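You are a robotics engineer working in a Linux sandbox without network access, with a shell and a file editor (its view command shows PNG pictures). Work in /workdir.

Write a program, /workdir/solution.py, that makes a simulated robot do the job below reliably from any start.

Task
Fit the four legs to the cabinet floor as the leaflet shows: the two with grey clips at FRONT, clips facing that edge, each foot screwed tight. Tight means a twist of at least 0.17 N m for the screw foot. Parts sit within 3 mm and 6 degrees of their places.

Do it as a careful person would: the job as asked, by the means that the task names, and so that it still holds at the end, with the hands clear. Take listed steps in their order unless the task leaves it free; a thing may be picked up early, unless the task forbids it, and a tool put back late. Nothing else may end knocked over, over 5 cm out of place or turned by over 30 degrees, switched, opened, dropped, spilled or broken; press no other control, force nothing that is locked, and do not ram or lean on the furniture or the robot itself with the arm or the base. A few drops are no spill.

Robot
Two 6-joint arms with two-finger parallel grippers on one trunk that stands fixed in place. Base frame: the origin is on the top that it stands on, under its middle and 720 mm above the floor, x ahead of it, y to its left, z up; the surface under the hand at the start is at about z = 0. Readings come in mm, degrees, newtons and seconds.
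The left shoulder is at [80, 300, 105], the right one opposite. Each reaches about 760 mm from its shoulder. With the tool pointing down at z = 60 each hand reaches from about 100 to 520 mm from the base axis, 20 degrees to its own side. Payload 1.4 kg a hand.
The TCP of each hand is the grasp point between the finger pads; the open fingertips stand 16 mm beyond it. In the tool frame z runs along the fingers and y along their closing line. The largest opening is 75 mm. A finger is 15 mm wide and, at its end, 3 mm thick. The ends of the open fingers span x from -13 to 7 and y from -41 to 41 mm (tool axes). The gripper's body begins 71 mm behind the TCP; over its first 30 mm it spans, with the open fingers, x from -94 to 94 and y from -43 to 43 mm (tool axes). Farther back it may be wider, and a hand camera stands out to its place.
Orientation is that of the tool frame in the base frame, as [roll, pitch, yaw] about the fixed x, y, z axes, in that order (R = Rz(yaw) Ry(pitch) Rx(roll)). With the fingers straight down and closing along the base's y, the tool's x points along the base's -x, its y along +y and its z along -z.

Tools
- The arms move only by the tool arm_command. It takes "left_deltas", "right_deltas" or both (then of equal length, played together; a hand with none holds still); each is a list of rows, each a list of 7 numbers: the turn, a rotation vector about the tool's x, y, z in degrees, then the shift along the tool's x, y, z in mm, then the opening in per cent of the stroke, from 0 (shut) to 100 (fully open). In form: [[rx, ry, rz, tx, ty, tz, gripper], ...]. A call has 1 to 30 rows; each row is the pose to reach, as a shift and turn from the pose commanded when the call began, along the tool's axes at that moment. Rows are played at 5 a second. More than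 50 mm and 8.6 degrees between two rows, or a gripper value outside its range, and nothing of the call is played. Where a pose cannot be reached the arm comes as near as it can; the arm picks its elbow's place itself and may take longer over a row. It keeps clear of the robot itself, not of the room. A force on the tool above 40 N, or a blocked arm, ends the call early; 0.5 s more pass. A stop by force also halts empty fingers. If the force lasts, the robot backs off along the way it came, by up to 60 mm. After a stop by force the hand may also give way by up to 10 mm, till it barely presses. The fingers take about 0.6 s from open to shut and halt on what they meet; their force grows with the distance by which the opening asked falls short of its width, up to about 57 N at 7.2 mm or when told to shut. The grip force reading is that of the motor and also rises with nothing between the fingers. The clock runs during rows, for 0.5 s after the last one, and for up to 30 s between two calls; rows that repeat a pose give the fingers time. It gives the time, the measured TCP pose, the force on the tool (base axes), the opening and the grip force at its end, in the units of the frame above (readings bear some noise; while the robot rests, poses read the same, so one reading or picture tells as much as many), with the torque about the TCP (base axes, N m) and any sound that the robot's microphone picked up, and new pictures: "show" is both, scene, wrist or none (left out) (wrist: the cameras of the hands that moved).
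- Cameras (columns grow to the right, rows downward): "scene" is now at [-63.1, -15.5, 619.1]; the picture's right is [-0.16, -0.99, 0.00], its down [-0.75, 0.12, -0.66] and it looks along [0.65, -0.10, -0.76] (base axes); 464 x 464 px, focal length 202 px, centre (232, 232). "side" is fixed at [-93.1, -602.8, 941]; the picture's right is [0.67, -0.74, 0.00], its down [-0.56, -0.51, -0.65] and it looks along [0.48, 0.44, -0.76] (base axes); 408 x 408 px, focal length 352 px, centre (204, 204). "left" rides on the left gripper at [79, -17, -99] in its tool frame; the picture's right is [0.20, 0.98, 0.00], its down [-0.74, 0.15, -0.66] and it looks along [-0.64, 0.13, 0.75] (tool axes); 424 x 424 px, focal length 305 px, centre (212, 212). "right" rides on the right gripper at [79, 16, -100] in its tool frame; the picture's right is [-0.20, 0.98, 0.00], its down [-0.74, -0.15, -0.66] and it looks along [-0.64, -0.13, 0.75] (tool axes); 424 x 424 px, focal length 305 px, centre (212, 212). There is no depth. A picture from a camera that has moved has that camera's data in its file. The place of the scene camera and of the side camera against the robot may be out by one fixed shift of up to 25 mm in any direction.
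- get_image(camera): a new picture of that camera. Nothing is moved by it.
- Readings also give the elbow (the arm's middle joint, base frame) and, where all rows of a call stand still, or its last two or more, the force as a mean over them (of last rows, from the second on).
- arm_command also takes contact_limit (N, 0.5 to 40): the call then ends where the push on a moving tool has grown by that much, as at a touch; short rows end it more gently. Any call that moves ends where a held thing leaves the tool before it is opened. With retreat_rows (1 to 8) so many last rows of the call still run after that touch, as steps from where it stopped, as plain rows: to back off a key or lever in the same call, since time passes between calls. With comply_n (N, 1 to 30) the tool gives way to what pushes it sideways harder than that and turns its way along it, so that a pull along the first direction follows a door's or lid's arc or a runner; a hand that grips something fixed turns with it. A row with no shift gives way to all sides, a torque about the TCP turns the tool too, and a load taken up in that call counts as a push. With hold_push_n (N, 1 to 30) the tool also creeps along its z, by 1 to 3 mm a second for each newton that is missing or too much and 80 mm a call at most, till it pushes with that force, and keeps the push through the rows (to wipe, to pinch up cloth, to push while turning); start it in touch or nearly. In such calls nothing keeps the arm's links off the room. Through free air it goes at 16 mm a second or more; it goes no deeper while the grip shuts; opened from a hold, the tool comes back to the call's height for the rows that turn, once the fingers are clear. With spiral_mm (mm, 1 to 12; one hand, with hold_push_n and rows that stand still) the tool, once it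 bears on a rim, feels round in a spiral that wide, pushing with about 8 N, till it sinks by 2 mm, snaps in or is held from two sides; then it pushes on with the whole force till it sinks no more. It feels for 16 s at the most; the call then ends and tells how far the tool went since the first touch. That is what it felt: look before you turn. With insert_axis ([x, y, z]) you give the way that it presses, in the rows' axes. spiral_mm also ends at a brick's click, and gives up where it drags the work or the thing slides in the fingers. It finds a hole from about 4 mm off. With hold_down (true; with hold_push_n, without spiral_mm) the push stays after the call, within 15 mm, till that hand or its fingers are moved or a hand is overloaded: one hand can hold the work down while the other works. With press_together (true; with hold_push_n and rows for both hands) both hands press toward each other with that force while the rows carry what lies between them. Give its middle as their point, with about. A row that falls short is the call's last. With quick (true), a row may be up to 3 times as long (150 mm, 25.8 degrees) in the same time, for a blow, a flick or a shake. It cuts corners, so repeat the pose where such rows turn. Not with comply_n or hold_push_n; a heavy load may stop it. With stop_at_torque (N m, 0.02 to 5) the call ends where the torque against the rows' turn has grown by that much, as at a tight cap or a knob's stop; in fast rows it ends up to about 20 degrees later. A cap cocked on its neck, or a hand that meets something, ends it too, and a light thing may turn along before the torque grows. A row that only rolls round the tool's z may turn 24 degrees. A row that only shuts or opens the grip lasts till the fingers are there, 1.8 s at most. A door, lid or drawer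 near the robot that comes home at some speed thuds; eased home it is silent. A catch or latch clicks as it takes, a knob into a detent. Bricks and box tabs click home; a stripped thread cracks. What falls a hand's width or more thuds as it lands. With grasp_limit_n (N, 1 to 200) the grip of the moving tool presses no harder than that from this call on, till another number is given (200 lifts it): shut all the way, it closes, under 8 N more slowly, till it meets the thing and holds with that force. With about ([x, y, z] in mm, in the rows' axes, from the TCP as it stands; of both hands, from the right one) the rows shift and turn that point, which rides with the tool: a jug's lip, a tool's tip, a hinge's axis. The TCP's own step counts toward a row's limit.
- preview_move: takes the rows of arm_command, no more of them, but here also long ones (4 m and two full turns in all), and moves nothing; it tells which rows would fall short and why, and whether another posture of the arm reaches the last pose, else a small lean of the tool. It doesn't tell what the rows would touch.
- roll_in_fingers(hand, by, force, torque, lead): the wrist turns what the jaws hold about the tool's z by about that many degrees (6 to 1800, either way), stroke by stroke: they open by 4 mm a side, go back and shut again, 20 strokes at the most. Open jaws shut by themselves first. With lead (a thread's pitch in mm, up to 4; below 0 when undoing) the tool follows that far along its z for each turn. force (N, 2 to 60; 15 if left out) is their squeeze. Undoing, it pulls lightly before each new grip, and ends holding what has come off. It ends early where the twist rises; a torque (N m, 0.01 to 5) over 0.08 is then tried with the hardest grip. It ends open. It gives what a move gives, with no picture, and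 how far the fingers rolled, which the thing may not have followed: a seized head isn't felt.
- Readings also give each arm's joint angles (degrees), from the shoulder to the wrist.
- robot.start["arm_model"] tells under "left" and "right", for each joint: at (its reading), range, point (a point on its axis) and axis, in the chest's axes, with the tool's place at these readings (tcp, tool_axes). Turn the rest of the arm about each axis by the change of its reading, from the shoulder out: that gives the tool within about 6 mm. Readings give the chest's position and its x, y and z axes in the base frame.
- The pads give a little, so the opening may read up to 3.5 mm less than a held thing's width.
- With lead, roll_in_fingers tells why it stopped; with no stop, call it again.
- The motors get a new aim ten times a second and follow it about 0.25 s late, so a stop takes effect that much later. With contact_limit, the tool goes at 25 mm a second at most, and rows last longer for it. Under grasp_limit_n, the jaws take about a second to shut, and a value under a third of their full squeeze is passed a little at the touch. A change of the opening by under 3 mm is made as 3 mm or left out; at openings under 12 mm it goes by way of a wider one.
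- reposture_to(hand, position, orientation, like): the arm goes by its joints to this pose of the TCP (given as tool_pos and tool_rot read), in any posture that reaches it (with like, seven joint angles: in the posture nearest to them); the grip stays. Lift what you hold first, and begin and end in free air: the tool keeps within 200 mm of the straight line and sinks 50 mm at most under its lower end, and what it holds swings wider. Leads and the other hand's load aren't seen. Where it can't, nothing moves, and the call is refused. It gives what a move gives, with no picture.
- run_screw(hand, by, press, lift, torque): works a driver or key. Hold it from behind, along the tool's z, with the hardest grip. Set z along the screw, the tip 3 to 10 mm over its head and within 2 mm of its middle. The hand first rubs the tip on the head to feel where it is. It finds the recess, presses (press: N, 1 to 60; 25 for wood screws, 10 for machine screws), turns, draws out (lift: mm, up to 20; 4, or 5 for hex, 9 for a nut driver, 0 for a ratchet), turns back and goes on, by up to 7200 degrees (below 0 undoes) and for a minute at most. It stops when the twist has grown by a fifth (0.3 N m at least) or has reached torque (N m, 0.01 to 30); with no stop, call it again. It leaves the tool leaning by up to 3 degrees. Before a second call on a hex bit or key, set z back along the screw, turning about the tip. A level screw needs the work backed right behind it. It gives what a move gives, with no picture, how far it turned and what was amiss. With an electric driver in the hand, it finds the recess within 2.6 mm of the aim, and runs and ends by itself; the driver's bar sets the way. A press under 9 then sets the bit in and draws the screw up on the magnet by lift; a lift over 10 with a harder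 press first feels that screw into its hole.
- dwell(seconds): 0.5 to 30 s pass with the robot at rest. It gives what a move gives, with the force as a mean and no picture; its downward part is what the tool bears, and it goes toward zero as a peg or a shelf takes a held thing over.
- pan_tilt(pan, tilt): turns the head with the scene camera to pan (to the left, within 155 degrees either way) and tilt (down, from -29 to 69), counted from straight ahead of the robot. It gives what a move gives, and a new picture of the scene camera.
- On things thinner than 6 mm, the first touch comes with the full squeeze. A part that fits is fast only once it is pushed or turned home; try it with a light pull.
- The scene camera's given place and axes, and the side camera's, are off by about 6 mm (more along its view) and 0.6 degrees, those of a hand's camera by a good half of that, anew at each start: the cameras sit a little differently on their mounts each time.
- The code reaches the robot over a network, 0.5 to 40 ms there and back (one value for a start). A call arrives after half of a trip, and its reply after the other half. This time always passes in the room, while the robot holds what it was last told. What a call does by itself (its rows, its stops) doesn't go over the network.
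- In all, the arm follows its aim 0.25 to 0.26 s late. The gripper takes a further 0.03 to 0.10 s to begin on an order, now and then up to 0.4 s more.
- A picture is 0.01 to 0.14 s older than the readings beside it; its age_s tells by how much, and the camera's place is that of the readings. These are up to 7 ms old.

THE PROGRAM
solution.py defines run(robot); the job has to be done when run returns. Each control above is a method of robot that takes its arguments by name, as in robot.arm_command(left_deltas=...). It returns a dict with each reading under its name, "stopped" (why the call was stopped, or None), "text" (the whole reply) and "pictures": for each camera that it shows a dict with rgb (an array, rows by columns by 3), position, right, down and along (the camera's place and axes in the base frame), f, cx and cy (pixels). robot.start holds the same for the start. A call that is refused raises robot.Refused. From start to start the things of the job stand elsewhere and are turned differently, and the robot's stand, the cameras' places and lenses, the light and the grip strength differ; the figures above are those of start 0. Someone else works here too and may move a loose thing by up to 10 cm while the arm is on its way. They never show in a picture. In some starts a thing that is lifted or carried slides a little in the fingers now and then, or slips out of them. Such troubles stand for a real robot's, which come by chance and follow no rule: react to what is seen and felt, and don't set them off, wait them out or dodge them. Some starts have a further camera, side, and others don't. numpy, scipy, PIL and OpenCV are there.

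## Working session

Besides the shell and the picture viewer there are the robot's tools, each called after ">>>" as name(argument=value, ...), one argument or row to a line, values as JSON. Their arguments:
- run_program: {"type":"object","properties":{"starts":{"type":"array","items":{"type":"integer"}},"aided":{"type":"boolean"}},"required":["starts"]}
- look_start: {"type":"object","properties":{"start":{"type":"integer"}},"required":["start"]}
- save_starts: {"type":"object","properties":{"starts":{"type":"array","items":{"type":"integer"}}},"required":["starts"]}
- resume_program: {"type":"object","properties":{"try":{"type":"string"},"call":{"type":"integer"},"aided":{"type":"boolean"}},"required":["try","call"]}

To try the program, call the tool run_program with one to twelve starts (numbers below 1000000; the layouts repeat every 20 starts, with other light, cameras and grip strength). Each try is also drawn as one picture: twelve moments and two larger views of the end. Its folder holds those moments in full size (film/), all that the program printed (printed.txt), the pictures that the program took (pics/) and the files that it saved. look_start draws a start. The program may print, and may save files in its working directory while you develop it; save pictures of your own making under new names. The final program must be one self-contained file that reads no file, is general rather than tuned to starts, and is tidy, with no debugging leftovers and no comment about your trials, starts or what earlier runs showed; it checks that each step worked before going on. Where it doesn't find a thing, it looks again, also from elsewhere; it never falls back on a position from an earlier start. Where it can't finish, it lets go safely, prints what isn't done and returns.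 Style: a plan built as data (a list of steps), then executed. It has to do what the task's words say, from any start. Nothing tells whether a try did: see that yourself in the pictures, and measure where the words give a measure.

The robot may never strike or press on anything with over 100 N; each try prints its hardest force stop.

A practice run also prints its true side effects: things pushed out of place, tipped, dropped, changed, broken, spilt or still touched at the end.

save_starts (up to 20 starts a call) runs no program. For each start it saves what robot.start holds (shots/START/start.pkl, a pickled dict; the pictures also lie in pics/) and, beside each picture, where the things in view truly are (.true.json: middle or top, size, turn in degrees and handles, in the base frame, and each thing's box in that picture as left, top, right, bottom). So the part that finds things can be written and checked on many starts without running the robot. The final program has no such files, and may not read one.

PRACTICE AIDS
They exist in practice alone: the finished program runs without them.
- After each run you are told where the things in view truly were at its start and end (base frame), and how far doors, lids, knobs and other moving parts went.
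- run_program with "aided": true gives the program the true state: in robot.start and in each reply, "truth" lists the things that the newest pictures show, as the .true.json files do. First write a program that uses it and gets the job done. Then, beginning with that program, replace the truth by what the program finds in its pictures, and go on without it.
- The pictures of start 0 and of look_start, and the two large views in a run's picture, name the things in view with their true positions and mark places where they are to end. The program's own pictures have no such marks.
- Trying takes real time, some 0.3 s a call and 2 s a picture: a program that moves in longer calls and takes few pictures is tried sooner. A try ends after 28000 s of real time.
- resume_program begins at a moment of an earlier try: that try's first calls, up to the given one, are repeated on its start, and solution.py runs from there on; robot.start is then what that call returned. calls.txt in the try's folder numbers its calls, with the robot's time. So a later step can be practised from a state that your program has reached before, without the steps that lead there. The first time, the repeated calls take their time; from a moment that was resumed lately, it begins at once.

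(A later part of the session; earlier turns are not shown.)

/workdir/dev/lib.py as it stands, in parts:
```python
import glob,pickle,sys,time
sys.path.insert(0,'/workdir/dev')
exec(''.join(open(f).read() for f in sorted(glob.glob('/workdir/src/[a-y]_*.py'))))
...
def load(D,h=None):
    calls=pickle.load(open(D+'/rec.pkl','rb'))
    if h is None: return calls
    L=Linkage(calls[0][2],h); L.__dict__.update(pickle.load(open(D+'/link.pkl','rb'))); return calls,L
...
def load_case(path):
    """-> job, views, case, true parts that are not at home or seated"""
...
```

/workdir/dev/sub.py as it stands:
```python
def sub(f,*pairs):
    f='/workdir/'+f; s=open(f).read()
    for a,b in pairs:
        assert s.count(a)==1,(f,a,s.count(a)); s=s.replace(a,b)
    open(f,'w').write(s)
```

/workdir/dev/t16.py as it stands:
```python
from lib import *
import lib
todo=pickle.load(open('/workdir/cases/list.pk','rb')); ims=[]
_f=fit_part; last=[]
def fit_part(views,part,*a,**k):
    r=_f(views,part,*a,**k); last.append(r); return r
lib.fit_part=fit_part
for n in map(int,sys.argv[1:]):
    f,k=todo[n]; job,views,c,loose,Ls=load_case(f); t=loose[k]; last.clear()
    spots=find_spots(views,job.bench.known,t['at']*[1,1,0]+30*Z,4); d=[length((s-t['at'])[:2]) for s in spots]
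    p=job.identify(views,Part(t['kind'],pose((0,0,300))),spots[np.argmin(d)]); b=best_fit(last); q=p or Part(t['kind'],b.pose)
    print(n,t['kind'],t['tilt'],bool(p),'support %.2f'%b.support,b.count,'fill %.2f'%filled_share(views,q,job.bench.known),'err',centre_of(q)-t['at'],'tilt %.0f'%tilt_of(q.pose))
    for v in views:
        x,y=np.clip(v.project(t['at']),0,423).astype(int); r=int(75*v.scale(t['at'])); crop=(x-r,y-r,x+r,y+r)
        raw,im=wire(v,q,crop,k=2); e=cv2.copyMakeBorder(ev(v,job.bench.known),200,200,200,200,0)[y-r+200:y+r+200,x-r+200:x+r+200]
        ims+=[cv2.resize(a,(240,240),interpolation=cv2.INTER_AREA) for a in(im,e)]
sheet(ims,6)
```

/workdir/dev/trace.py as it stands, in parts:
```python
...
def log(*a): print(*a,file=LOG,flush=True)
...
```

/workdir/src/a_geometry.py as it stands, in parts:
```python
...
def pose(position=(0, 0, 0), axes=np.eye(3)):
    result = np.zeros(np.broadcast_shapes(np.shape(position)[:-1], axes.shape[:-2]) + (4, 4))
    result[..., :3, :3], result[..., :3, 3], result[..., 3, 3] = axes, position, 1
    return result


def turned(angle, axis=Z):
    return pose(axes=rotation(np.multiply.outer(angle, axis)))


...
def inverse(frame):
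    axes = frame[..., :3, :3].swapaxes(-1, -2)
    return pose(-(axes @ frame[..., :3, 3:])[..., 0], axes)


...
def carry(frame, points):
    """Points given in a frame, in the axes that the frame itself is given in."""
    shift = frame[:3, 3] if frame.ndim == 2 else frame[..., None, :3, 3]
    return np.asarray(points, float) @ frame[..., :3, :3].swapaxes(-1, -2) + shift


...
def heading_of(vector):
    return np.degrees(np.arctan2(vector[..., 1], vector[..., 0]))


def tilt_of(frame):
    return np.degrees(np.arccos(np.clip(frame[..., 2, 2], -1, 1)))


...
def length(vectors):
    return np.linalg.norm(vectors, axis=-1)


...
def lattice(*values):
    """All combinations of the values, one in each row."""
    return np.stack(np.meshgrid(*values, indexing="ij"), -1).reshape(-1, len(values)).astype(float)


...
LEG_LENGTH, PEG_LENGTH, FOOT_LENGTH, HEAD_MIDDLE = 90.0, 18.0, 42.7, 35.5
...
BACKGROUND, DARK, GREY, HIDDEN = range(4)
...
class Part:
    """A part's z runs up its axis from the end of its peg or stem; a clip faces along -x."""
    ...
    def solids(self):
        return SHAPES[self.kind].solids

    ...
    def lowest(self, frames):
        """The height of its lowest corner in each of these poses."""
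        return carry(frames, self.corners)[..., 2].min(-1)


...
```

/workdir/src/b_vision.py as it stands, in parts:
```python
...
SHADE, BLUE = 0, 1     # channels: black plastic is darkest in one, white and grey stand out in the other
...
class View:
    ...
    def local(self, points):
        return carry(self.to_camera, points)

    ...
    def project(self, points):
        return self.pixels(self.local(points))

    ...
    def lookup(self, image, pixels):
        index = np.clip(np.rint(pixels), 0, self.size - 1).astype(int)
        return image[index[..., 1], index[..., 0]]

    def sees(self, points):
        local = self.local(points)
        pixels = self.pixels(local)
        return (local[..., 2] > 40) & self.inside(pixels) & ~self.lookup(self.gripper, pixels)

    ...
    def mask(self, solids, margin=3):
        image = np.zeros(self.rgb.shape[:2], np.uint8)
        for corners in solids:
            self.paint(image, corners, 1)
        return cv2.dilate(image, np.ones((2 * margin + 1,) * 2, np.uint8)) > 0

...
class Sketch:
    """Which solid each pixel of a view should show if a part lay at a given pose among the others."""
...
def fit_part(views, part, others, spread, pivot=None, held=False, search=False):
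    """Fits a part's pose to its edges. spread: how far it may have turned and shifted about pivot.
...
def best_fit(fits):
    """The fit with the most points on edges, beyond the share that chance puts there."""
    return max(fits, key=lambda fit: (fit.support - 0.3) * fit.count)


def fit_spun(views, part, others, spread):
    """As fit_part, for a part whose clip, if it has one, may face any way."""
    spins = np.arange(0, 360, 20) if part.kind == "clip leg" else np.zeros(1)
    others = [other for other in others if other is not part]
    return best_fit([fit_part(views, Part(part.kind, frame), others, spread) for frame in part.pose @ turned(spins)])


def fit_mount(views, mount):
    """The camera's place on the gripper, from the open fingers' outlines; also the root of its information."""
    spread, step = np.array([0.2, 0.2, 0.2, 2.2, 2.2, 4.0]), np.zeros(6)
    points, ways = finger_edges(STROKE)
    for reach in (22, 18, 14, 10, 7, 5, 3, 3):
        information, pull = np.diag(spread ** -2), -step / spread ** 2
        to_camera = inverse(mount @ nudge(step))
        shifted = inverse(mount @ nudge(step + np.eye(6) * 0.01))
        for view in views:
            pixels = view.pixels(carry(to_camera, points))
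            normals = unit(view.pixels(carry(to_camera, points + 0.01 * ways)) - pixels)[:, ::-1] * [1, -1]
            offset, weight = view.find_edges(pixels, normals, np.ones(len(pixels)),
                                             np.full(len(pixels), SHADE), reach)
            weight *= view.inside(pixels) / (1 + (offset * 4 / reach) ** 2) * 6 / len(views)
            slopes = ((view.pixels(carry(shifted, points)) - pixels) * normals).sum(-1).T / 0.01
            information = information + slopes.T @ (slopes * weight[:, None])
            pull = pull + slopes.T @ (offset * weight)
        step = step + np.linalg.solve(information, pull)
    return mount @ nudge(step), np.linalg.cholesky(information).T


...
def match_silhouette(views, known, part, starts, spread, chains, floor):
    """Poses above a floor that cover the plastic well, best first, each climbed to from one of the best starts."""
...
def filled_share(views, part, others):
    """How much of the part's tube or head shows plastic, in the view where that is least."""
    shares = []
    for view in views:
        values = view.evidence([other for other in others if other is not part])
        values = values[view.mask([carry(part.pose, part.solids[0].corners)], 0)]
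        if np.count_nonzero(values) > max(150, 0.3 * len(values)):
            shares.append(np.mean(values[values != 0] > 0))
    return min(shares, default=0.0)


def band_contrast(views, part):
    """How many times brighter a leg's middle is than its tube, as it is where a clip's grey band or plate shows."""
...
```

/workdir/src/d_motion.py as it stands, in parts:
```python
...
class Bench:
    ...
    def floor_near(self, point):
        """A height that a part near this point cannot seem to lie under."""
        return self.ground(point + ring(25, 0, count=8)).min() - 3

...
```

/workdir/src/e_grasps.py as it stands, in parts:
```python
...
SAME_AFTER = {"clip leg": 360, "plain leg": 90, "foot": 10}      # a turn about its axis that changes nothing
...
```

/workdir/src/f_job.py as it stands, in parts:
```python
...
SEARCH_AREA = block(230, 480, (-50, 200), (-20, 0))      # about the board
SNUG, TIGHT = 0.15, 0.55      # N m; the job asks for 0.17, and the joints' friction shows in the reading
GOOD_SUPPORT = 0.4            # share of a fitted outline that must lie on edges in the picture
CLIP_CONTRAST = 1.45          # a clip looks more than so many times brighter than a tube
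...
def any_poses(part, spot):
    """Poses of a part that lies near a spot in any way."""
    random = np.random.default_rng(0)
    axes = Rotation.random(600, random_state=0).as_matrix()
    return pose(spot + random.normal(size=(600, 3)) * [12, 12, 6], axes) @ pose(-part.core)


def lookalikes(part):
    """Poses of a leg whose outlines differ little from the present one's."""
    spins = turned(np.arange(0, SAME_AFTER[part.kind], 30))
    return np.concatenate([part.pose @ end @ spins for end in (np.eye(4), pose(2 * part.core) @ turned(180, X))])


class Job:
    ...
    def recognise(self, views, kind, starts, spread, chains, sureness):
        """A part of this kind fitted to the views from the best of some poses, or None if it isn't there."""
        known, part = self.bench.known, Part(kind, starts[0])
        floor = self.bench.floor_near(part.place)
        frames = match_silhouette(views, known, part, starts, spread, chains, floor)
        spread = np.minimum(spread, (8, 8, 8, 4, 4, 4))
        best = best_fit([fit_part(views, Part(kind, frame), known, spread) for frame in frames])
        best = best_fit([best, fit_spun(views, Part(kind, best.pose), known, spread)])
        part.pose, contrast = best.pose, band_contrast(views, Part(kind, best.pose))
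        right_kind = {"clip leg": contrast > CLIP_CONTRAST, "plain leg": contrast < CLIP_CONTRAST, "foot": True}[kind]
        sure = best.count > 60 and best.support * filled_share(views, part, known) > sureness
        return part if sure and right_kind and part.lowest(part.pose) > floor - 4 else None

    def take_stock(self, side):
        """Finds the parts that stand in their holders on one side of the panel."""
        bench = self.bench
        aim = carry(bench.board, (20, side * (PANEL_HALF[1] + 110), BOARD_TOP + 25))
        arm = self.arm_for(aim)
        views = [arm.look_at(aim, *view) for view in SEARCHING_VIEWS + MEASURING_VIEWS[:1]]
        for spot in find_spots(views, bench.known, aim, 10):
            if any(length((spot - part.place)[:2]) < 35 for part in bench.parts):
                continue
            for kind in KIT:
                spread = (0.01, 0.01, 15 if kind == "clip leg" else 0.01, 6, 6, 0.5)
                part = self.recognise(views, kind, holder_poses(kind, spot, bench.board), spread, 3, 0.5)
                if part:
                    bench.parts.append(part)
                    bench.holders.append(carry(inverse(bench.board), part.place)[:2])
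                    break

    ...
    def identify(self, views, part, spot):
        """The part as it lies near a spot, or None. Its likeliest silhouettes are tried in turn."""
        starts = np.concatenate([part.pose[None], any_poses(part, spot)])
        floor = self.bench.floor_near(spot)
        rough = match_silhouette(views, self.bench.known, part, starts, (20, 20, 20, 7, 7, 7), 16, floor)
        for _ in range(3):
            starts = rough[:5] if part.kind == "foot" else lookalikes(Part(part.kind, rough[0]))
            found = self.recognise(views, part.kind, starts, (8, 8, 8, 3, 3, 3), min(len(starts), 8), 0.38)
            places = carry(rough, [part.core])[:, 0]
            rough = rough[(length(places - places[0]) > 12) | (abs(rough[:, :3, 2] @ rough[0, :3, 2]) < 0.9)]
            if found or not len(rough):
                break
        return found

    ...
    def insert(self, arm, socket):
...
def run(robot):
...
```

```bash
cd /workdir && export OMP_NUM_THREADS=1 OPENBLAS_NUM_THREADS=1 && python3 - <<'E'
import sys; sys.path.insert(0,'/workdir/dev')
from sub import sub
s=open('/workdir/src/f_job.py').read()
a=s.index('        frames = match_silhouette(views, known, part, starts, spread, chains, floor)'); b=s.index('    def take_stock')
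s=s[:a]+'''        frames = match_silhouette(views, known, part, starts, spread, chains, floor)
        spread = np.minimum(spread, (8, 8, 8, 4, 4, 4))
        best = best_fit([fit_part(views, Part(kind, frame), known, spread) for frame in frames])
        part.pose = best.pose
        contrast, filled = band_contrast(views, part), filled_share(views, part, known)
        right_kind = {"clip leg": contrast > CLIP_CONTRAST, "plain leg": contrast < CLIP_CONTRAST, "foot": True}
        if not right_kind[kind] or filled < sureness or best.count < 60:
            return None
        if kind == "clip leg":
            best = best_fit([best, *spun_fits(views, part, known, spread, 20)])
            part.pose = best.pose
        return part if best.support * filled > sureness and part.lowest(part.pose) > floor - 4 else None

'''+s[b:]
open('/workdir/src/f_job.py','w').write(s)
s=open('/workdir/src/b_vision.py').read()
a=s.index('def fit_spun'); b=s.index('def fit_mount')
s=s[:a]+'''def spun_fits(views, part, others, spread, step):
    """The fits of a part that start from each further step of a turn about its axis."""
    others = [other for other in others if other is not part]
    return [fit_part(views, Part(part.kind, frame), others, spread)
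            for frame in part.pose @ turned(np.arange(step, 360, step))]


'''+s[b:]
open('/workdir/src/b_vision.py','w').write(s)
E
cd dev; cat > t23.py <<'E'
from lib import *
import cProfile,pstats
job,views,c,loose,Ls=load_case('/workdir/cases/017_start4_012_stock.pkl'); it=iter(views)
class A: look_at=lambda s,*a: next(it)
job.arm_for=lambda p:A()
cProfile.run('job.take_stock(-1)','/tmp/prof'); pstats.Stats('/tmp/prof').sort_stats('cumtime').print_stats(28)
E
python3 t23.py | cut -c1-150
```

```text
Sun Dec 27 19:51:20 2026    /tmp/prof

         7881224 function calls (7865254 primitive calls) in 29.943 seconds

   Ordered by: cumulative time
   List reduced from 271 to 28 due to restriction <28>

   ncalls  tottime  percall  cumtime  percall filename:lineno(function)
        1    0.000    0.000   29.948   29.948 {built-in method builtins.exec}
        1    0.000    0.000   29.948   29.948 <string>:1(<module>)
        1    0.001    0.001   29.948   29.948 <string>:1325(take_stock)
       18    0.008    0.000   29.668    1.648 <string>:1308(recognise)
       71    0.262    0.004   20.780    0.293 <string>:472(fit_part)
     2272    0.143    0.000   13.207    0.006 <string>:462(edge_misses)
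     2272    0.623    0.000    9.741    0.004 <string>:431(edges)
       18    0.032    0.002    7.938    0.441 <string>:623(match_silhouette)
    29664    0.475    0.000    7.368    0.000 <string>:404(stretches)
     2272    1.246    0.001    6.914    0.003 <string>:388(__init__)
      198    2.018    0.010    6.865    0.035 <string>:601(covered)
        1    0.000    0.000    5.133    5.133 <string>:510(spun_fits)
    15968    1.498    0.000    5.124    0.000 <string>:365(outline)
   255809    0.974    0.000    3.354    0.000 <string>:361(fill)
   287575    2.540    0.000    2.810    0.000 <string>:65(carry)
   281640    2.473    0.000    2.473    0.000 {method 'reduce' of 'numpy.ufunc' objects}
     2272    0.853    0.000    2.371    0.001 <string>:336(find_edges)
    57064    0.135    0.000    2.094    0.000 <string>:315(paint)
    53864    1.109    0.000    1.998    0.000 <string>:131(distance)
      148    0.485    0.003    1.751    0.012 <string>:326(evidence)
    51792    0.068    0.000    1.723    0.000 <string>:296(project)
   122552    1.538    0.000    1.538    0.000 <string>:293(pixels)
   153160    0.096    0.000    1.520    0.000 <string>:290(local)
    15968    0.163    0.000    1.449    0.000 <string>:400(owners)
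   271777    1.424    0.000    1.424    0.000 {convexHull}
    20660    0.039    0.000    1.171    0.000 {method 'mean' of 'numpy.ndarray' objects}
```

```bash
cd /workdir && grep -nE "=====|MISHAP|HOLD|FOUND|choose_grasp|resting_pose|< lower|< confirm" runs/017_start4/log.txt | cut -c1-210 | sed -n 8,80p; cat runs/017_start4/printed.txt; ls cases | grep 017
```

```text
263:===== fit the clip leg at the front left
265:> choose_grasp clip leg
266:< choose_grasp clip leg left worth 18.9 at [-1.8  0.3 72.2] lean 25 fits True cpu 0.4
282:HOLD clip leg blind est-true [-1.4  0.1 -0.3] tilt 0.1 true tilt 1 yaw -90.0 true at [246.0, 15.0, 142.0]
283:HOLD clip leg seen  est-true [-0.8  0.  -0.2] tilt 0.8 true tilt 1 yaw -90.0 true at [246.0, 15.0, 142.0] tip moved [-0.   0.   0.1]
288:< lower True cpu 0.0
295:< confirm clip leg True cpu 0.1
297:===== fit the clip leg at the front right
299:> choose_grasp clip leg
301:< choose_grasp clip leg right worth 15.1 at [-1.8 -0.7 72.5] lean 15 fits True cpu 0.6
317:HOLD clip leg blind est-true [-1.9 -2.3 -0.9] tilt 0.4 true tilt 2 yaw -139.0 true at [247.0, -163.0, 141.0]
318:HOLD clip leg seen  est-true [-1.2 -2.6 -1.3] tilt 1.0 true tilt 2 yaw -139.0 true at [247.0, -163.0, 141.0] tip moved [ 1.1 -1.2 -0.4]
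325:< lower False cpu 0.1
336:HOLD clip leg blind est-true [ 0.1 -2.9 -1.3] tilt 0.3 true tilt 0 yaw -136.0 true at [245.0, -160.0, 141.0]
337:HOLD clip leg seen  est-true [ 0.  -2.8 -1.2] tilt 0.6 true tilt 0 yaw -136.0 true at [245.0, -160.0, 141.0] tip moved [-0.3 -0.   0.1]
345:< lower False cpu 0.1
356:HOLD clip leg blind est-true [-0.5 -2.4 -1.5] tilt 0.2 true tilt 2 yaw -135.0 true at [245.0, -161.0, 141.0]
357:HOLD clip leg seen  est-true [-1.1 -2.3 -0.9] tilt 2.4 true tilt 2 yaw -135.0 true at [245.0, -161.0, 141.0] tip moved [-2.4 -0.   0.5]
364:< lower False cpu 0.1
370:MISHAP insert the clip leg does not go in
371:MISHAP fit the clip leg does not go in
374:< resting_pose [ 285. -431.    0.] tilt 0 cpu 0.7
397:FOUND clip leg at [ 284.6 -428.2   47.9] tilt 1 axis hd 113 yaw -72.4 est-true [2.2 0.3 2.8] tilt 1.4 true tilt 0 yaw -163.0 true at [298.0, -428.0, 45.0]
402:> choose_grasp clip leg
403:< choose_grasp clip leg right worth 16.1 at [-1.8 -0.7 72.5] lean 15 fits True cpu 0.3
414:MISHAP insert the clip leg slipped out of the right hand
415:MISHAP fit the clip leg slipped out of the right hand
458:FOUND clip leg at [ 342.  -229.3   38.2] tilt 106 axis hd -133 yaw 56.4 est-true [ 0.3 -0.3  1.7] tilt 105.7 true tilt 77 yaw -45.0 true at [358.0, -234.0, 41.0]
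463:> choose_grasp clip leg
464:< choose_grasp clip leg right worth -15.5 at [-9.   1.6 85.5] lean 75 fits False cpu 1.8
468:MISHAP pick the clip leg is not where it was
469:MISHAP fit the clip leg is not where it was
572:FOUND clip leg at [ 342.  -229.4   37. ] tilt 104 axis hd -133 yaw 61.3 est-true [ 0.4 -0.4  0.5] tilt 103.9 true tilt 77 yaw -45.0 true at [358.0, -234.0, 41.0]
577:> choose_grasp clip leg
578:< choose_grasp clip leg right worth -22.2 at [-9.   1.6 85.5] lean 75 fits False cpu 2.6
588:MISHAP pick the fingers missed the clip leg
589:MISHAP fit the fingers missed the clip leg
638:FOUND clip leg at [ 346.  -223.2   38.6] tilt 107 axis hd -136 yaw 50.8 est-true [0.1 0.7 1.1] tilt 107.2 true tilt 75 yaw -46.0 true at [362.0, -229.0, 42.0]
643:> choose_grasp clip leg
644:< choose_grasp clip leg right worth -23.2 at [-4.8  1.8 71.4] lean 85 fits False cpu 2.3
650:MISHAP pick the right arm cannot reach so far
651:MISHAP fit the right arm cannot reach so far
918:FOUND clip leg at [ 345.9 -223.3   37.7] tilt 107 axis hd -134 yaw 54.0 est-true [0.  0.6 0.2] tilt 106.7 true tilt 75 yaw -46.0 true at [362.0, -229.0, 42.0]
923:> choose_grasp clip leg
924:< choose_grasp clip leg right worth -24.6 at [-9.8  1.7 75.4] lean 65 fits False cpu 2.2
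930:MISHAP pick the right arm cannot reach so far
931:MISHAP fit the right arm cannot reach so far
1054:FOUND clip leg at [ 346.6 -223.1   36.7] tilt 107 axis hd -135 yaw 57.9 est-true [ 0.9  0.7 -0.8] tilt 107.0 true tilt 75 yaw -46.0 true at [362.0, -229.0, 42.0]
1059:> choose_grasp clip leg
1060:< choose_grasp clip leg right worth -26.5 at [-9.2  3.3 70.1] lean 95 fits False cpu 2.2
1065:MISHAP pick the right arm cannot reach so far
1066:MISHAP fit the right arm cannot reach so far
1105:FOUND clip leg at [ 345.8 -223.4   38.8] tilt 107 axis hd -136 yaw 53.9 est-true [-0.   0.5  1.2] tilt 107.3 true tilt 75 yaw -46.0 true at [362.0, -229.0, 42.0]
1110:> choose_grasp clip leg
1111:< choose_grasp clip leg right worth -29.0 at [-4.5  1.6 78.6] lean 95 fits False cpu 2.4
1121:MISHAP pick the fingers missed the clip leg
1122:MISHAP fit the fingers missed the clip leg
1123:===== take the hands clear
fit the clip leg at the front right: the clip leg does not go in
fit the clip leg at the front right: the clip leg slipped out of the right hand
fit the clip leg at the front right: the clip leg is not where it was
fit the clip leg at the front right: the fingers missed the clip leg
fit the clip leg at the front right: the right arm cannot reach so far
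fit the clip leg at the front right: the right arm cannot reach so far
fit the clip leg at the front right: the right arm cannot reach so far
fit the clip leg at the front right: the fingers missed the clip leg
Not done: fit the clip leg at the front right; fit the plain leg at the rear right; fit the plain leg at the rear left; set the foot on the rear left leg; screw the rear left foot tight; set the foot on the front left leg; screw the front left foot tight; set the foot on the rear right leg; screw the rear right foot tight; set the foot on the front right leg; screw the front right foot tight; check all parts
017_start10_010_stock.pkl
017_start10_020_stock.pkl
017_start10_045_clip.pkl
017_start10_062_clip.pkl
017_start11_010_stock.pkl
017_start11_020_stock.pkl
017_start14_011_stock.pkl
017_start14_021_stock.pkl
017_start15_010_stock.pkl
017_start15_020_stock.pkl
017_start15_205_foot.pkl
017_start15_454_foot.pkl
017_start15_459_foot.pkl
017_start17_010_stock.pkl
017_start17_020_stock.pkl
017_start3_012_stock.pkl
017_start3_022_stock.pkl
017_start4_012_stock.pkl
017_start4_022_stock.pkl
017_start4_075_clip.pkl
017_start4_089_clip.pkl
017_start4_095_clip.pkl
017_start4_098_clip.pkl
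017_start4_110_clip.pkl
017_start4_118_clip.pkl
017_start4_123_clip.pkl
017_start4_129_clip.pkl
017_start4_132_clip.pkl
017_start4_140_clip.pkl
017_start4_143_clip.pkl
017_start4_150_clip.pkl
017_start7_010_stock.pkl
017_start7_020_stock.pkl
017_start8_010_stock.pkl
017_start8_020_stock.pkl
```

```bash
cd /workdir/dev && export OMP_NUM_THREADS=1 OPENBLAS_NUM_THREADS=1 && cp ../cases/list.pk ../cases/list_old.pk && python3 - <<'E'
from lib import *
todo=pickle.load(open('/workdir/cases/list.pk','rb')); count=Counter()
for f in sorted(glob.glob('/workdir/cases/017*.pkl')):
    if 'stock' in f: continue
    job,views,c,loose,Ls=load_case(f)
    for k,t in enumerate(loose):
        key=(f[15:26],t['kind'],*np.round(np.array(t['centre'])/15)); d=[length(v.local(t['at'])) for v in views]
        if sum(v.sees(t['at']) for v in views)>=2 and max(d)<380 and count[key]<3: count[key]+=1; todo.append((f,k)); print(len(todo)-1,f,t['kind'],t['centre'],t['tilt'])
pickle.dump(todo,open('/workdir/cases/list.pk','wb'))
E
```

```text
62 /workdir/cases/017_start10_045_clip.pkl clip leg [265.0, -283.0, 52.0] 46
63 /workdir/cases/017_start10_062_clip.pkl clip leg [305.0, -439.0, 45.0] 0
64 /workdir/cases/017_start15_205_foot.pkl foot [387.0, 209.0, 33.0] 0
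65 /workdir/cases/017_start4_075_clip.pkl clip leg [298.0, -428.0, 45.0] 0
66 /workdir/cases/017_start4_089_clip.pkl clip leg [358.0, -234.0, 41.0] 77
67 /workdir/cases/017_start4_095_clip.pkl clip leg [358.0, -234.0, 41.0] 77
68 /workdir/cases/017_start4_098_clip.pkl clip leg [358.0, -234.0, 41.0] 77
69 /workdir/cases/017_start4_110_clip.pkl clip leg [362.0, -229.0, 42.0] 75
70 /workdir/cases/017_start4_110_clip.pkl plain leg [437.0, -258.0, 30.0] 95
71 /workdir/cases/017_start4_118_clip.pkl clip leg [362.0, -229.0, 42.0] 75
72 /workdir/cases/017_start4_118_clip.pkl plain leg [437.0, -258.0, 30.0] 95
73 /workdir/cases/017_start4_123_clip.pkl clip leg [362.0, -229.0, 42.0] 75
74 /workdir/cases/017_start4_123_clip.pkl plain leg [437.0, -258.0, 30.0] 95
```

```bash
cd /workdir/dev && export OMP_NUM_THREADS=1 OPENBLAS_NUM_THREADS=1 && time python3 t16.py 62 66 69 71
```

```text
62 clip leg 46 True support 0.67 411 fill 0.98 err [ 2.6   0.17 -1.66] tilt 45
66 clip leg 77 True support 0.87 302 fill 0.79 err [ 0.14 -0.87  1.13] tilt 105
69 clip leg 75 True support 0.87 314 fill 0.75 err [-0.48  0.27  1.27] tilt 107
71 clip leg 75 False support 0.82 314 fill 0.07 err [-0.   -0.15  0.85] tilt 73
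real	0m43.096s
user	0m42.679s
sys	0m0.136s
```

View /workdir/pics/m.png

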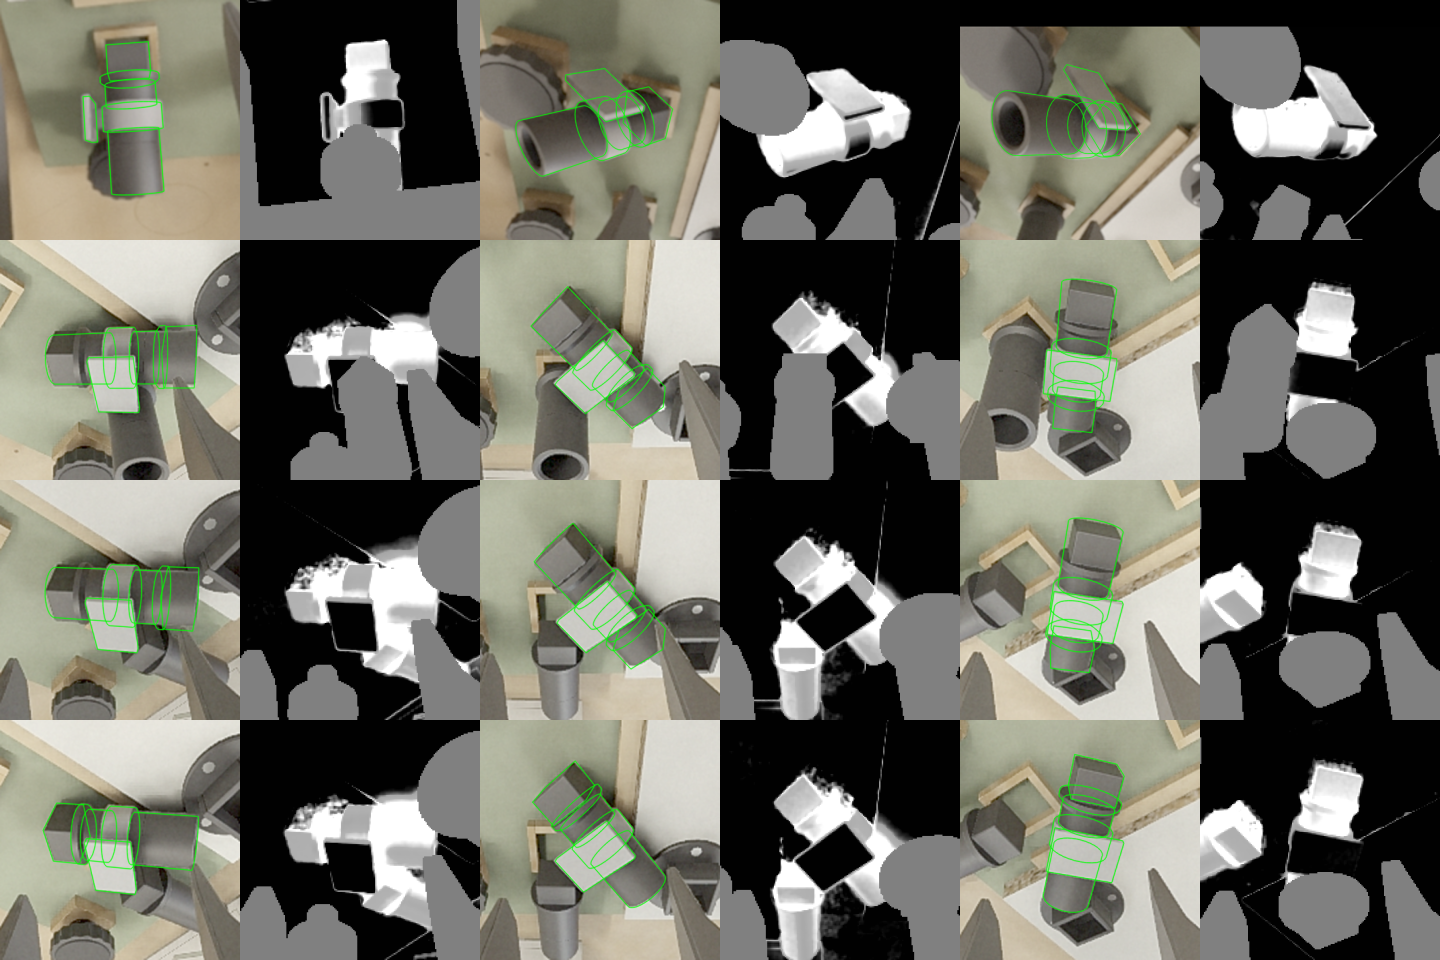

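```bash
cd /workdir && export OMP_NUM_THREADS=1 OPENBLAS_NUM_THREADS=1 && python3 - <<'E'
import sys; sys.path.insert(0,'/workdir/dev')
from sub import sub
sub('src/b_vision.py',('''        values = values[view.mask([carry(part.pose, part.solids[0].corners)], 0)]
''','''        clip = view.mask([carry(part.pose, solid.corners) for solid in part.solids if solid.tone == GREY], 0)
        values = np.where(clip, 0, values)[view.mask([carry(part.pose, part.solids[0].corners)], 0)]
'''))
open('/workdir/src/b_vision.py','a').write('''

def roughness(views, part, others):
    """How much the brightness changes along a leg's upper tube. Far more does at its other end, over the shoulder."""
    changes = []
    for view in views:
        facing = heading_of(carry(inverse(part.pose), view.camera[:3, 3]))
        lines = carry(part.pose @ turned(facing + np.arange(-45, 46, 15)), lattice([16], [0], range(61, 84, 2)))
        pixels = view.project(lines)
        shown = view.sees(lines) & (view.lookup(Sketch(view, part, part.pose, others, False).owner, pixels) == 0)
        light = np.log(view.lookup(view.channels[SHADE], pixels).clip(0) + 15)
        changes.extend(abs(light[:, 2:] - light[:, :-2])[shown[:, 2:] & shown[:, :-2]])
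    return np.mean(changes) if len(changes) > 30 else np.nan
''')
E
cd dev; (python3 t15.py 0 2 > /tmp/b0.txt 2>&1 & python3 t15.py 1 2 > /tmp/b1.txt 2>&1; wait); sort -n /tmp/b0.txt /tmp/b1.txt | grep -v ' ok ' | cut -c1-150; cat /tmp/b?.txt | grep -c ' ok '
```

```text
13 016_start2_279_foot s0.83 b0.6 foot 50 WRONG [1.7 0.9 1.7] tilt 40 cpu 4
21 016_start3_378_clip s0.00 b2.6 clip leg 95 NONE
23 016_start3_381_clip s0.00 b2.1 clip leg 95 NONE
27 016_start3_464_plain s0.52 b2.4 clip leg 101 WRONG [-0.9 -0.9 -1.2] tilt 82 cpu 8
45 016_start4_358_foot s0.91 b0.4 foot 180 WRONG [1.  1.2 6.7] tilt 175 cpu 3
48 016_start6_063_clip s0.00 b0.5 clip leg 54 NONE
68 017_start4_098_clip s0.56 b2.6 clip leg 77 WRONG [-0.3 -0.7  0.7] tilt 104 cpu 9
68
```

```bash
cd /workdir/dev && export OMP_NUM_THREADS=1 OPENBLAS_NUM_THREADS=1 && cat > t24.py <<'E'
from lib import *
todo=pickle.load(open('/workdir/cases/list.pk','rb'))
for n,(f,k) in enumerate(todo):
    if not glob.glob(f'/workdir/cases/found_{n}.pk'): continue
    job,views,c,loose,Ls=load_case(f); t=loose[k]
    if t['kind']=='foot': continue
    p=Part(t['kind'],pickle.load(open(f'/workdir/cases/found_{n}.pk','rb'))); q=Part(p.kind,p.pose@pose(2*p.core)@turned(180,X))
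    a,b=roughness(views,p,job.bench.known),roughness(views,q,job.bench.known)
    print(n,t['kind'],t['tilt'],'%.0f  %.3f %.3f ratio %.2f'%(tilt_of(p.pose),a,b,a/b))
E
python3 t24.py
```

```text
0 plain leg 0 0  0.036 0.157 ratio 0.23
1 clip leg 87 86  0.031 0.198 ratio 0.16
2 clip leg 87 86  0.030 0.194 ratio 0.15
3 clip leg 91 89  0.030 0.151 ratio 0.20
4 clip leg 0 0  0.028 0.155 ratio 0.18
5 clip leg 90 89  0.036 0.175 ratio 0.21
6 clip leg 90 89  0.041 0.156 ratio 0.26
7 clip leg 0 1  0.049 0.182 ratio 0.27
8 plain leg 93 92  0.025 0.161 ratio 0.16
9 plain leg 93 93  0.032 0.156 ratio 0.20
16 plain leg 0 0  0.018 0.098 ratio 0.18
17 plain leg 0 0  0.018 0.108 ratio 0.17
18 plain leg 84 85  0.022 nan ratio nan
19 plain leg 93 92  0.017 0.150 ratio 0.11
20 plain leg 93 92  0.020 0.145 ratio 0.14
23 clip leg 95 94  0.032 0.235 ratio 0.14
25 plain leg 50 50  0.032 0.201 ratio 0.16
26 clip leg 101 101  0.028 0.151 ratio 0.19
27 clip leg 101 82  0.150 0.038 ratio 3.94
28 clip leg 98 97  0.028 0.156 ratio 0.18
29 clip leg 98 97  0.030 0.159 ratio 0.19
32 clip leg 0 0  0.046 0.143 ratio 0.32
33 plain leg 93 92  0.035 0.179 ratio 0.20
34 plain leg 0 1  0.027 0.143 ratio 0.19
35 plain leg 95 95  0.022 0.190 ratio 0.12
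36 plain leg 95 94  0.020 0.172 ratio 0.12
37 plain leg 0 1  0.030 0.146 ratio 0.20
38 clip leg 69 68  0.037 0.185 ratio 0.20
39 clip leg 69 67  0.032 0.210 ratio 0.15
40 clip leg 0 0  0.046 0.130 ratio 0.35
47 clip leg 0 0  0.030 0.169 ratio 0.18
50 clip leg 0 1  0.040 0.143 ratio 0.28
51 plain leg 0 0  0.035 0.154 ratio 0.23
52 plain leg 96 91  0.037 0.159 ratio 0.23
53 plain leg 96 97  0.027 0.155 ratio 0.18
54 plain leg 93 91  0.022 0.168 ratio 0.13
55 plain leg 0 0  0.016 0.123 ratio 0.13
62 clip leg 46 45  0.030 0.131 ratio 0.23
63 clip leg 0 1  0.027 0.135 ratio 0.20
65 clip leg 0 1  0.030 0.213 ratio 0.14
66 clip leg 77 76  0.062 0.194 ratio 0.32
67 clip leg 77 76  0.058 0.193 ratio 0.30
68 clip leg 77 104  0.189 0.074 ratio 2.57
69 clip leg 75 73  0.054 0.180 ratio 0.30
70 plain leg 95 95  0.016 0.356 ratio 0.04
71 clip leg 75 73  0.050 0.180 ratio 0.28
72 plain leg 95 95  0.020 0.348 ratio 0.06
73 clip leg 75 74  0.049 0.168 ratio 0.29
74 plain leg 95 95  0.020 0.267 ratio 0.08
```

```bash
cd /workdir && export OMP_NUM_THREADS=1 OPENBLAS_NUM_THREADS=1 && python3 - <<'E'
import sys; sys.path.insert(0,'/workdir/dev')
from sub import sub
sub('src/f_job.py',('''def lookalikes(part):
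    """Poses of a leg whose outlines differ little from the present one's."""
    spins = turned(np.arange(0, SAME_AFTER[part.kind], 30))
    return np.concatenate([part.pose @ end @ spins for end in (np.eye(4), pose(2 * part.core) @ turned(180, X))])
''','''def spun(kind, *frames):
    """A leg's poses at other turns about its axis."""
    return np.concatenate([frame @ turned(np.arange(0, SAME_AFTER[kind], 30)) for frame in frames])
'''),
('''            starts = rough[:5] if part.kind == "foot" else lookalikes(Part(part.kind, rough[0]))
            found = self.recognise(views, part.kind, starts, (8, 8, 8, 3, 3, 3), min(len(starts), 8), 0.38)
''','''            starts = rough[:5] if kind == "foot" else spun(kind, rough[0], rough[0] @ END_FOR_END)
            found = self.recognise(views, kind, starts, LYING, min(len(starts), 8), 0.38)
            if found and kind != "foot" and is_reversed(views, found, self.bench.known):
                found = self.recognise(views, kind, spun(kind, found.pose @ END_FOR_END), LYING, 3, 0.38)
'''),
('''        starts = np.concatenate([part.pose[None], any_poses(part, spot)])
        floor = self.bench.floor_near(spot)
''','''        starts = np.concatenate([part.pose[None], any_poses(part, spot)])
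        kind, floor = part.kind, self.bench.floor_near(spot)
'''),
('''SNUG, TIGHT =''','''LYING = (8, 8, 8, 3, 3, 3)    # how far a lying part's silhouette may be turned and shifted against the part
SNUG, TIGHT ='''))
sub('src/a_geometry.py',('''KIT = {''','''END_FOR_END = pose(LEG_LENGTH * Z) @ turned(180, X)
KIT = {'''))
sub('src/b_vision.py',('''    """How much the brightness changes along a leg's upper tube. Far more does at its other end, over the shoulder."""''','''    """How much the brightness changes along a leg's upper tube."""'''))
open('/workdir/src/b_vision.py','a').write('''

def is_reversed(views, part, others):
    """Whether a leg's pose puts the smooth tube where the shoulder and peg show, whose outline is much the same."""
    return roughness(views, part, others) > roughness(views, Part(part.kind, part.pose @ END_FOR_END), others)
''')
E
cd dev; python3 t15.py 0 1 27,68; python3 t16.py 21 23 48 45
```

```text
27 016_start3_464_plain s0.63 b2.5 clip leg 101 ok [-0.5 -0.3 -1.7] tilt 100 cpu 12
68 017_start4_098_clip s0.81 b2.4 clip leg 77 ok [ 0.5 -0.6  0.4] tilt 76 cpu 13
21 clip leg 95 False support 0.00 0 fill 0.65 err [-13.54 -53.45  19.28] tilt 69
23 clip leg 95 False support 0.00 0 fill 0.65 err [-16.46 -43.37  19.94] tilt 78
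48 clip leg 54 False support 0.00 0 fill 0.83 err [-24.6  -22.54  14.3 ] tilt 72
45 foot 180 True support 0.91 133 fill 0.89 err [1.01 1.21 6.69] tilt 175
```

View /workdir/pics/m.png

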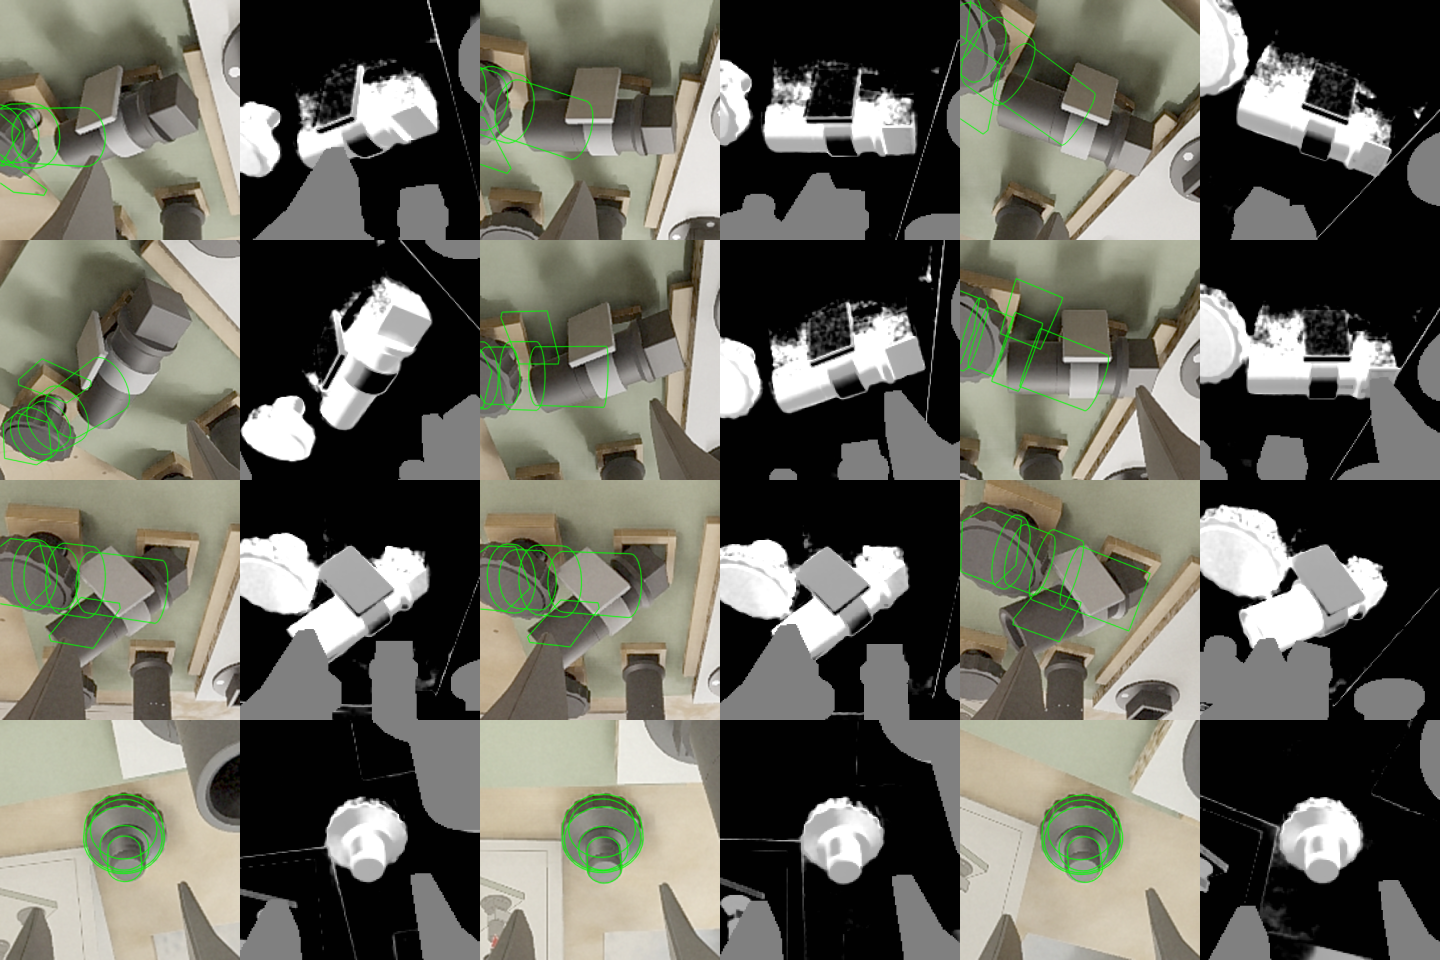

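```bash
cd /workdir && cat runs/017_start15/printed.txt; n=$(grep -n "fingers missed" runs/017_start15/log.txt | head -1 | cut -d: -f1); sed -n "$((n-16)),$((n+2))p" runs/017_start15/log.txt | cut -c1-200; grep -nE "MISHAP|FOUND|PART" runs/017_start15/log.txt | cut -c1-220
```

```text
set the foot on the front left leg: the foot slipped out of the left hand
set the foot on the front right leg: the fingers missed the foot
set the foot on the front right leg: the foot is not where it was
All four legs are fitted and their feet are tight.
> confirm foot
   fit foot 1  support 0.98 97 moved [-0.7  0.6 -0.4 -0.6  0.7  1.8]
< confirm foot True cpu 0.1
< screw rear right  cpu 2.1
===== set the foot on the front right leg
> fit foot front right
> choose_grasp foot
< choose_grasp foot right worth 18.7 at [-1.5  0.6 34.4] lean 35 fits True cpu 0.5
> pick foot
  445 r t901 rows 13 at [ 232.8 -299.4   89.3] hd -19 err 1.0 6.5 F [0.0, -0.3, 1.1] Mz 0.0 w 74.9   right hand out of reach, approached as far as the arm can: row 12 (row 12: the arm would meet the r
   fit foot 1  support 0.87 117 moved [ 0.1  0.2  0.2 -2.3  0.6 -0.1]
  446 r t902 rows 2 at [ 232.6 -299.4   89. ] hd -19 err 0.9 5.5 F [-0.3, 0.8, 0.6] Mz -0.02 w 74.9   right hand out of reach, approached as far as the arm can: row 1 (row 1: the arm would meet the ro
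  447 r t903 rows 5 at [ 232.6 -299.4   89. ] hd -19 err 1.0 49.3 F [0.0, 0.1, 1.6] Mz -0.04 w 74.9 {'contact_limit': 10}  right hand out of reach, approached as far as the arm can: row 1 (row 1: the 
  448 r t904 rows 1 at [ 232.6 -299.7   89.1] hd -19 err 0.8 49.3 F [0.3, -0.1, -0.1] Mz 0.0 w 0.0   
  449 r t906 rows 1 at [ 232.6 -299.7   89.3] hd -19 err 0.8 49.5 F [0.5, 0.8, 0.2] Mz 0.01 w 74.9   
  450 r t907 rows 5 at [ 208.3 -291.1  126.7] hd -19 err 0.5 0.5 F [-0.6, 0.4, -0.9] Mz -0.01 w 74.9   
MISHAP pick the fingers missed the foot
MISHAP fit the fingers missed the foot
> fit foot front right
250:PART clip leg at [ 271.4 -239.3   57.6] tilt 0 axis hd -9 yaw 0.3 true frame [ 270.3 -255.3   12.6]
251:PART foot at [ 261.1 -312.5   42.2] tilt 0 axis hd -106 yaw 0.0 true frame [ 260.1 -328.4   13.2]
252:PART foot at [ 403.  -313.1   41.2] tilt 0 axis hd 103 yaw 0.0 true frame [ 402.  -329.1   12.2]
253:PART plain leg at [ 387.4 -239.6   58. ] tilt 0 axis hd -45 yaw -0.0 true frame [ 386.3 -255.6   13. ]
254:PART clip leg at [350.2 122.9  56.8] tilt 0 axis hd -61 yaw -0.3 true frame [349.1 106.9  11.8]
255:PART plain leg at [426.1 122.6  56.8] tilt 0 axis hd 162 yaw 0.0 true frame [425.1 106.6  11.8]
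256:PART foot at [389.7 270.5  40.7] tilt 0 axis hd -24 yaw 0.0 true frame [388.7 254.5  11.7]
257:PART foot at [420.5 201.4  41.1] tilt 0 axis hd -53 yaw -0.0 true frame [419.5 185.4  12.1]
580:MISHAP insert the foot slipped out of the left hand
581:MISHAP fit the foot slipped out of the left hand
597:FOUND foot at [387.6 224.9  40.7] tilt 0 axis hd -165 yaw -29.2 est-true [-0.4 -0.1  0. ] tilt 0.4 true tilt 0 yaw -97.0 true at [387.0, 209.0, 33.0]
918:MISHAP pick the fingers missed the foot
919:MISHAP fit the fingers missed the foot
935:FOUND foot at [ 267.1 -342.1   28.1] tilt 5 axis hd 77 yaw -109.6 est-true [  6.  -28.7 -12.5] tilt 4.7 true tilt 0 yaw -90.0 true at [260.0, -330.0, 33.0]
946:MISHAP pick the foot is not where it was
947:MISHAP fit the foot is not where it was
961:FOUND foot at [ 259.4 -311.3   43.6] tilt 0 axis hd -14 yaw -8.5 est-true [-1.7  2.7  2.9] tilt 0.4 true tilt 0 yaw -90.0 true at [260.0, -330.0, 33.0]
```

```bash
cd /workdir && grep -n "out of reach" runs/017_start15/log.txt | cut -c1-700 | head -3; echo; for d in runs/01[3-7]*; do echo $d $(grep -c "out of reach" $d/log.txt) $(grep -c "would meet" $d/log.txt); done; grep -h "out of reach" runs/01[3-7]*/log.txt | sed -E 's/.*(hand out of reach.*)/\1/; s/[0-9]+/N/g' | cut -c1-260 | sort | uniq -c | sort -rn | head
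```

```text
911:  445 r t901 rows 13 at [ 232.8 -299.4   89.3] hd -19 err 1.0 6.5 F [0.0, -0.3, 1.1] Mz 0.0 w 74.9   right hand out of reach, approached as far as the arm can: row 12 (row 12: the arm would meet the robot's body; short by 4.0 mm and 1.0 degrees)
913:  446 r t902 rows 2 at [ 232.6 -299.4   89. ] hd -19 err 0.9 5.5 F [-0.3, 0.8, 0.6] Mz -0.02 w 74.9   right hand out of reach, approached as far as the arm can: row 1 (row 1: the arm would meet the robot's body; short by 6.0 mm and 1.0 degrees)
914:  447 r t903 rows 5 at [ 232.6 -299.4   89. ] hd -19 err 1.0 49.3 F [0.0, 0.1, 1.6] Mz -0.04 w 74.9 {'contact_limit': 10}  right hand out of reach, approached as far as the arm can: row 1 (row 1: the arm would meet the robot's body; short by 13.0 mm and 0.0 degrees)

runs/013_start0 0 0
runs/014_start1 0 0
runs/014_start5 0 0
runs/014_start9 0 0
runs/015_start5 0 0
runs/016_start2 0 0
runs/016_start3 0 0
runs/016_start4 0 0
runs/016_start6 0 0
runs/017_start10 0 0
runs/017_start11 0 0
runs/017_start13 0 0
runs/017_start14 0 0
runs/017_start15 3 3
runs/017_start17 0 0
runs/017_start3 0 0
runs/017_start4 0 0
runs/017_start7 0 0
runs/017_start8 0 0
      3 hand out of reach, approached as far as the arm can: row N (row N: the arm would meet the robot's body; short by N.N mm and N.N degrees)
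```

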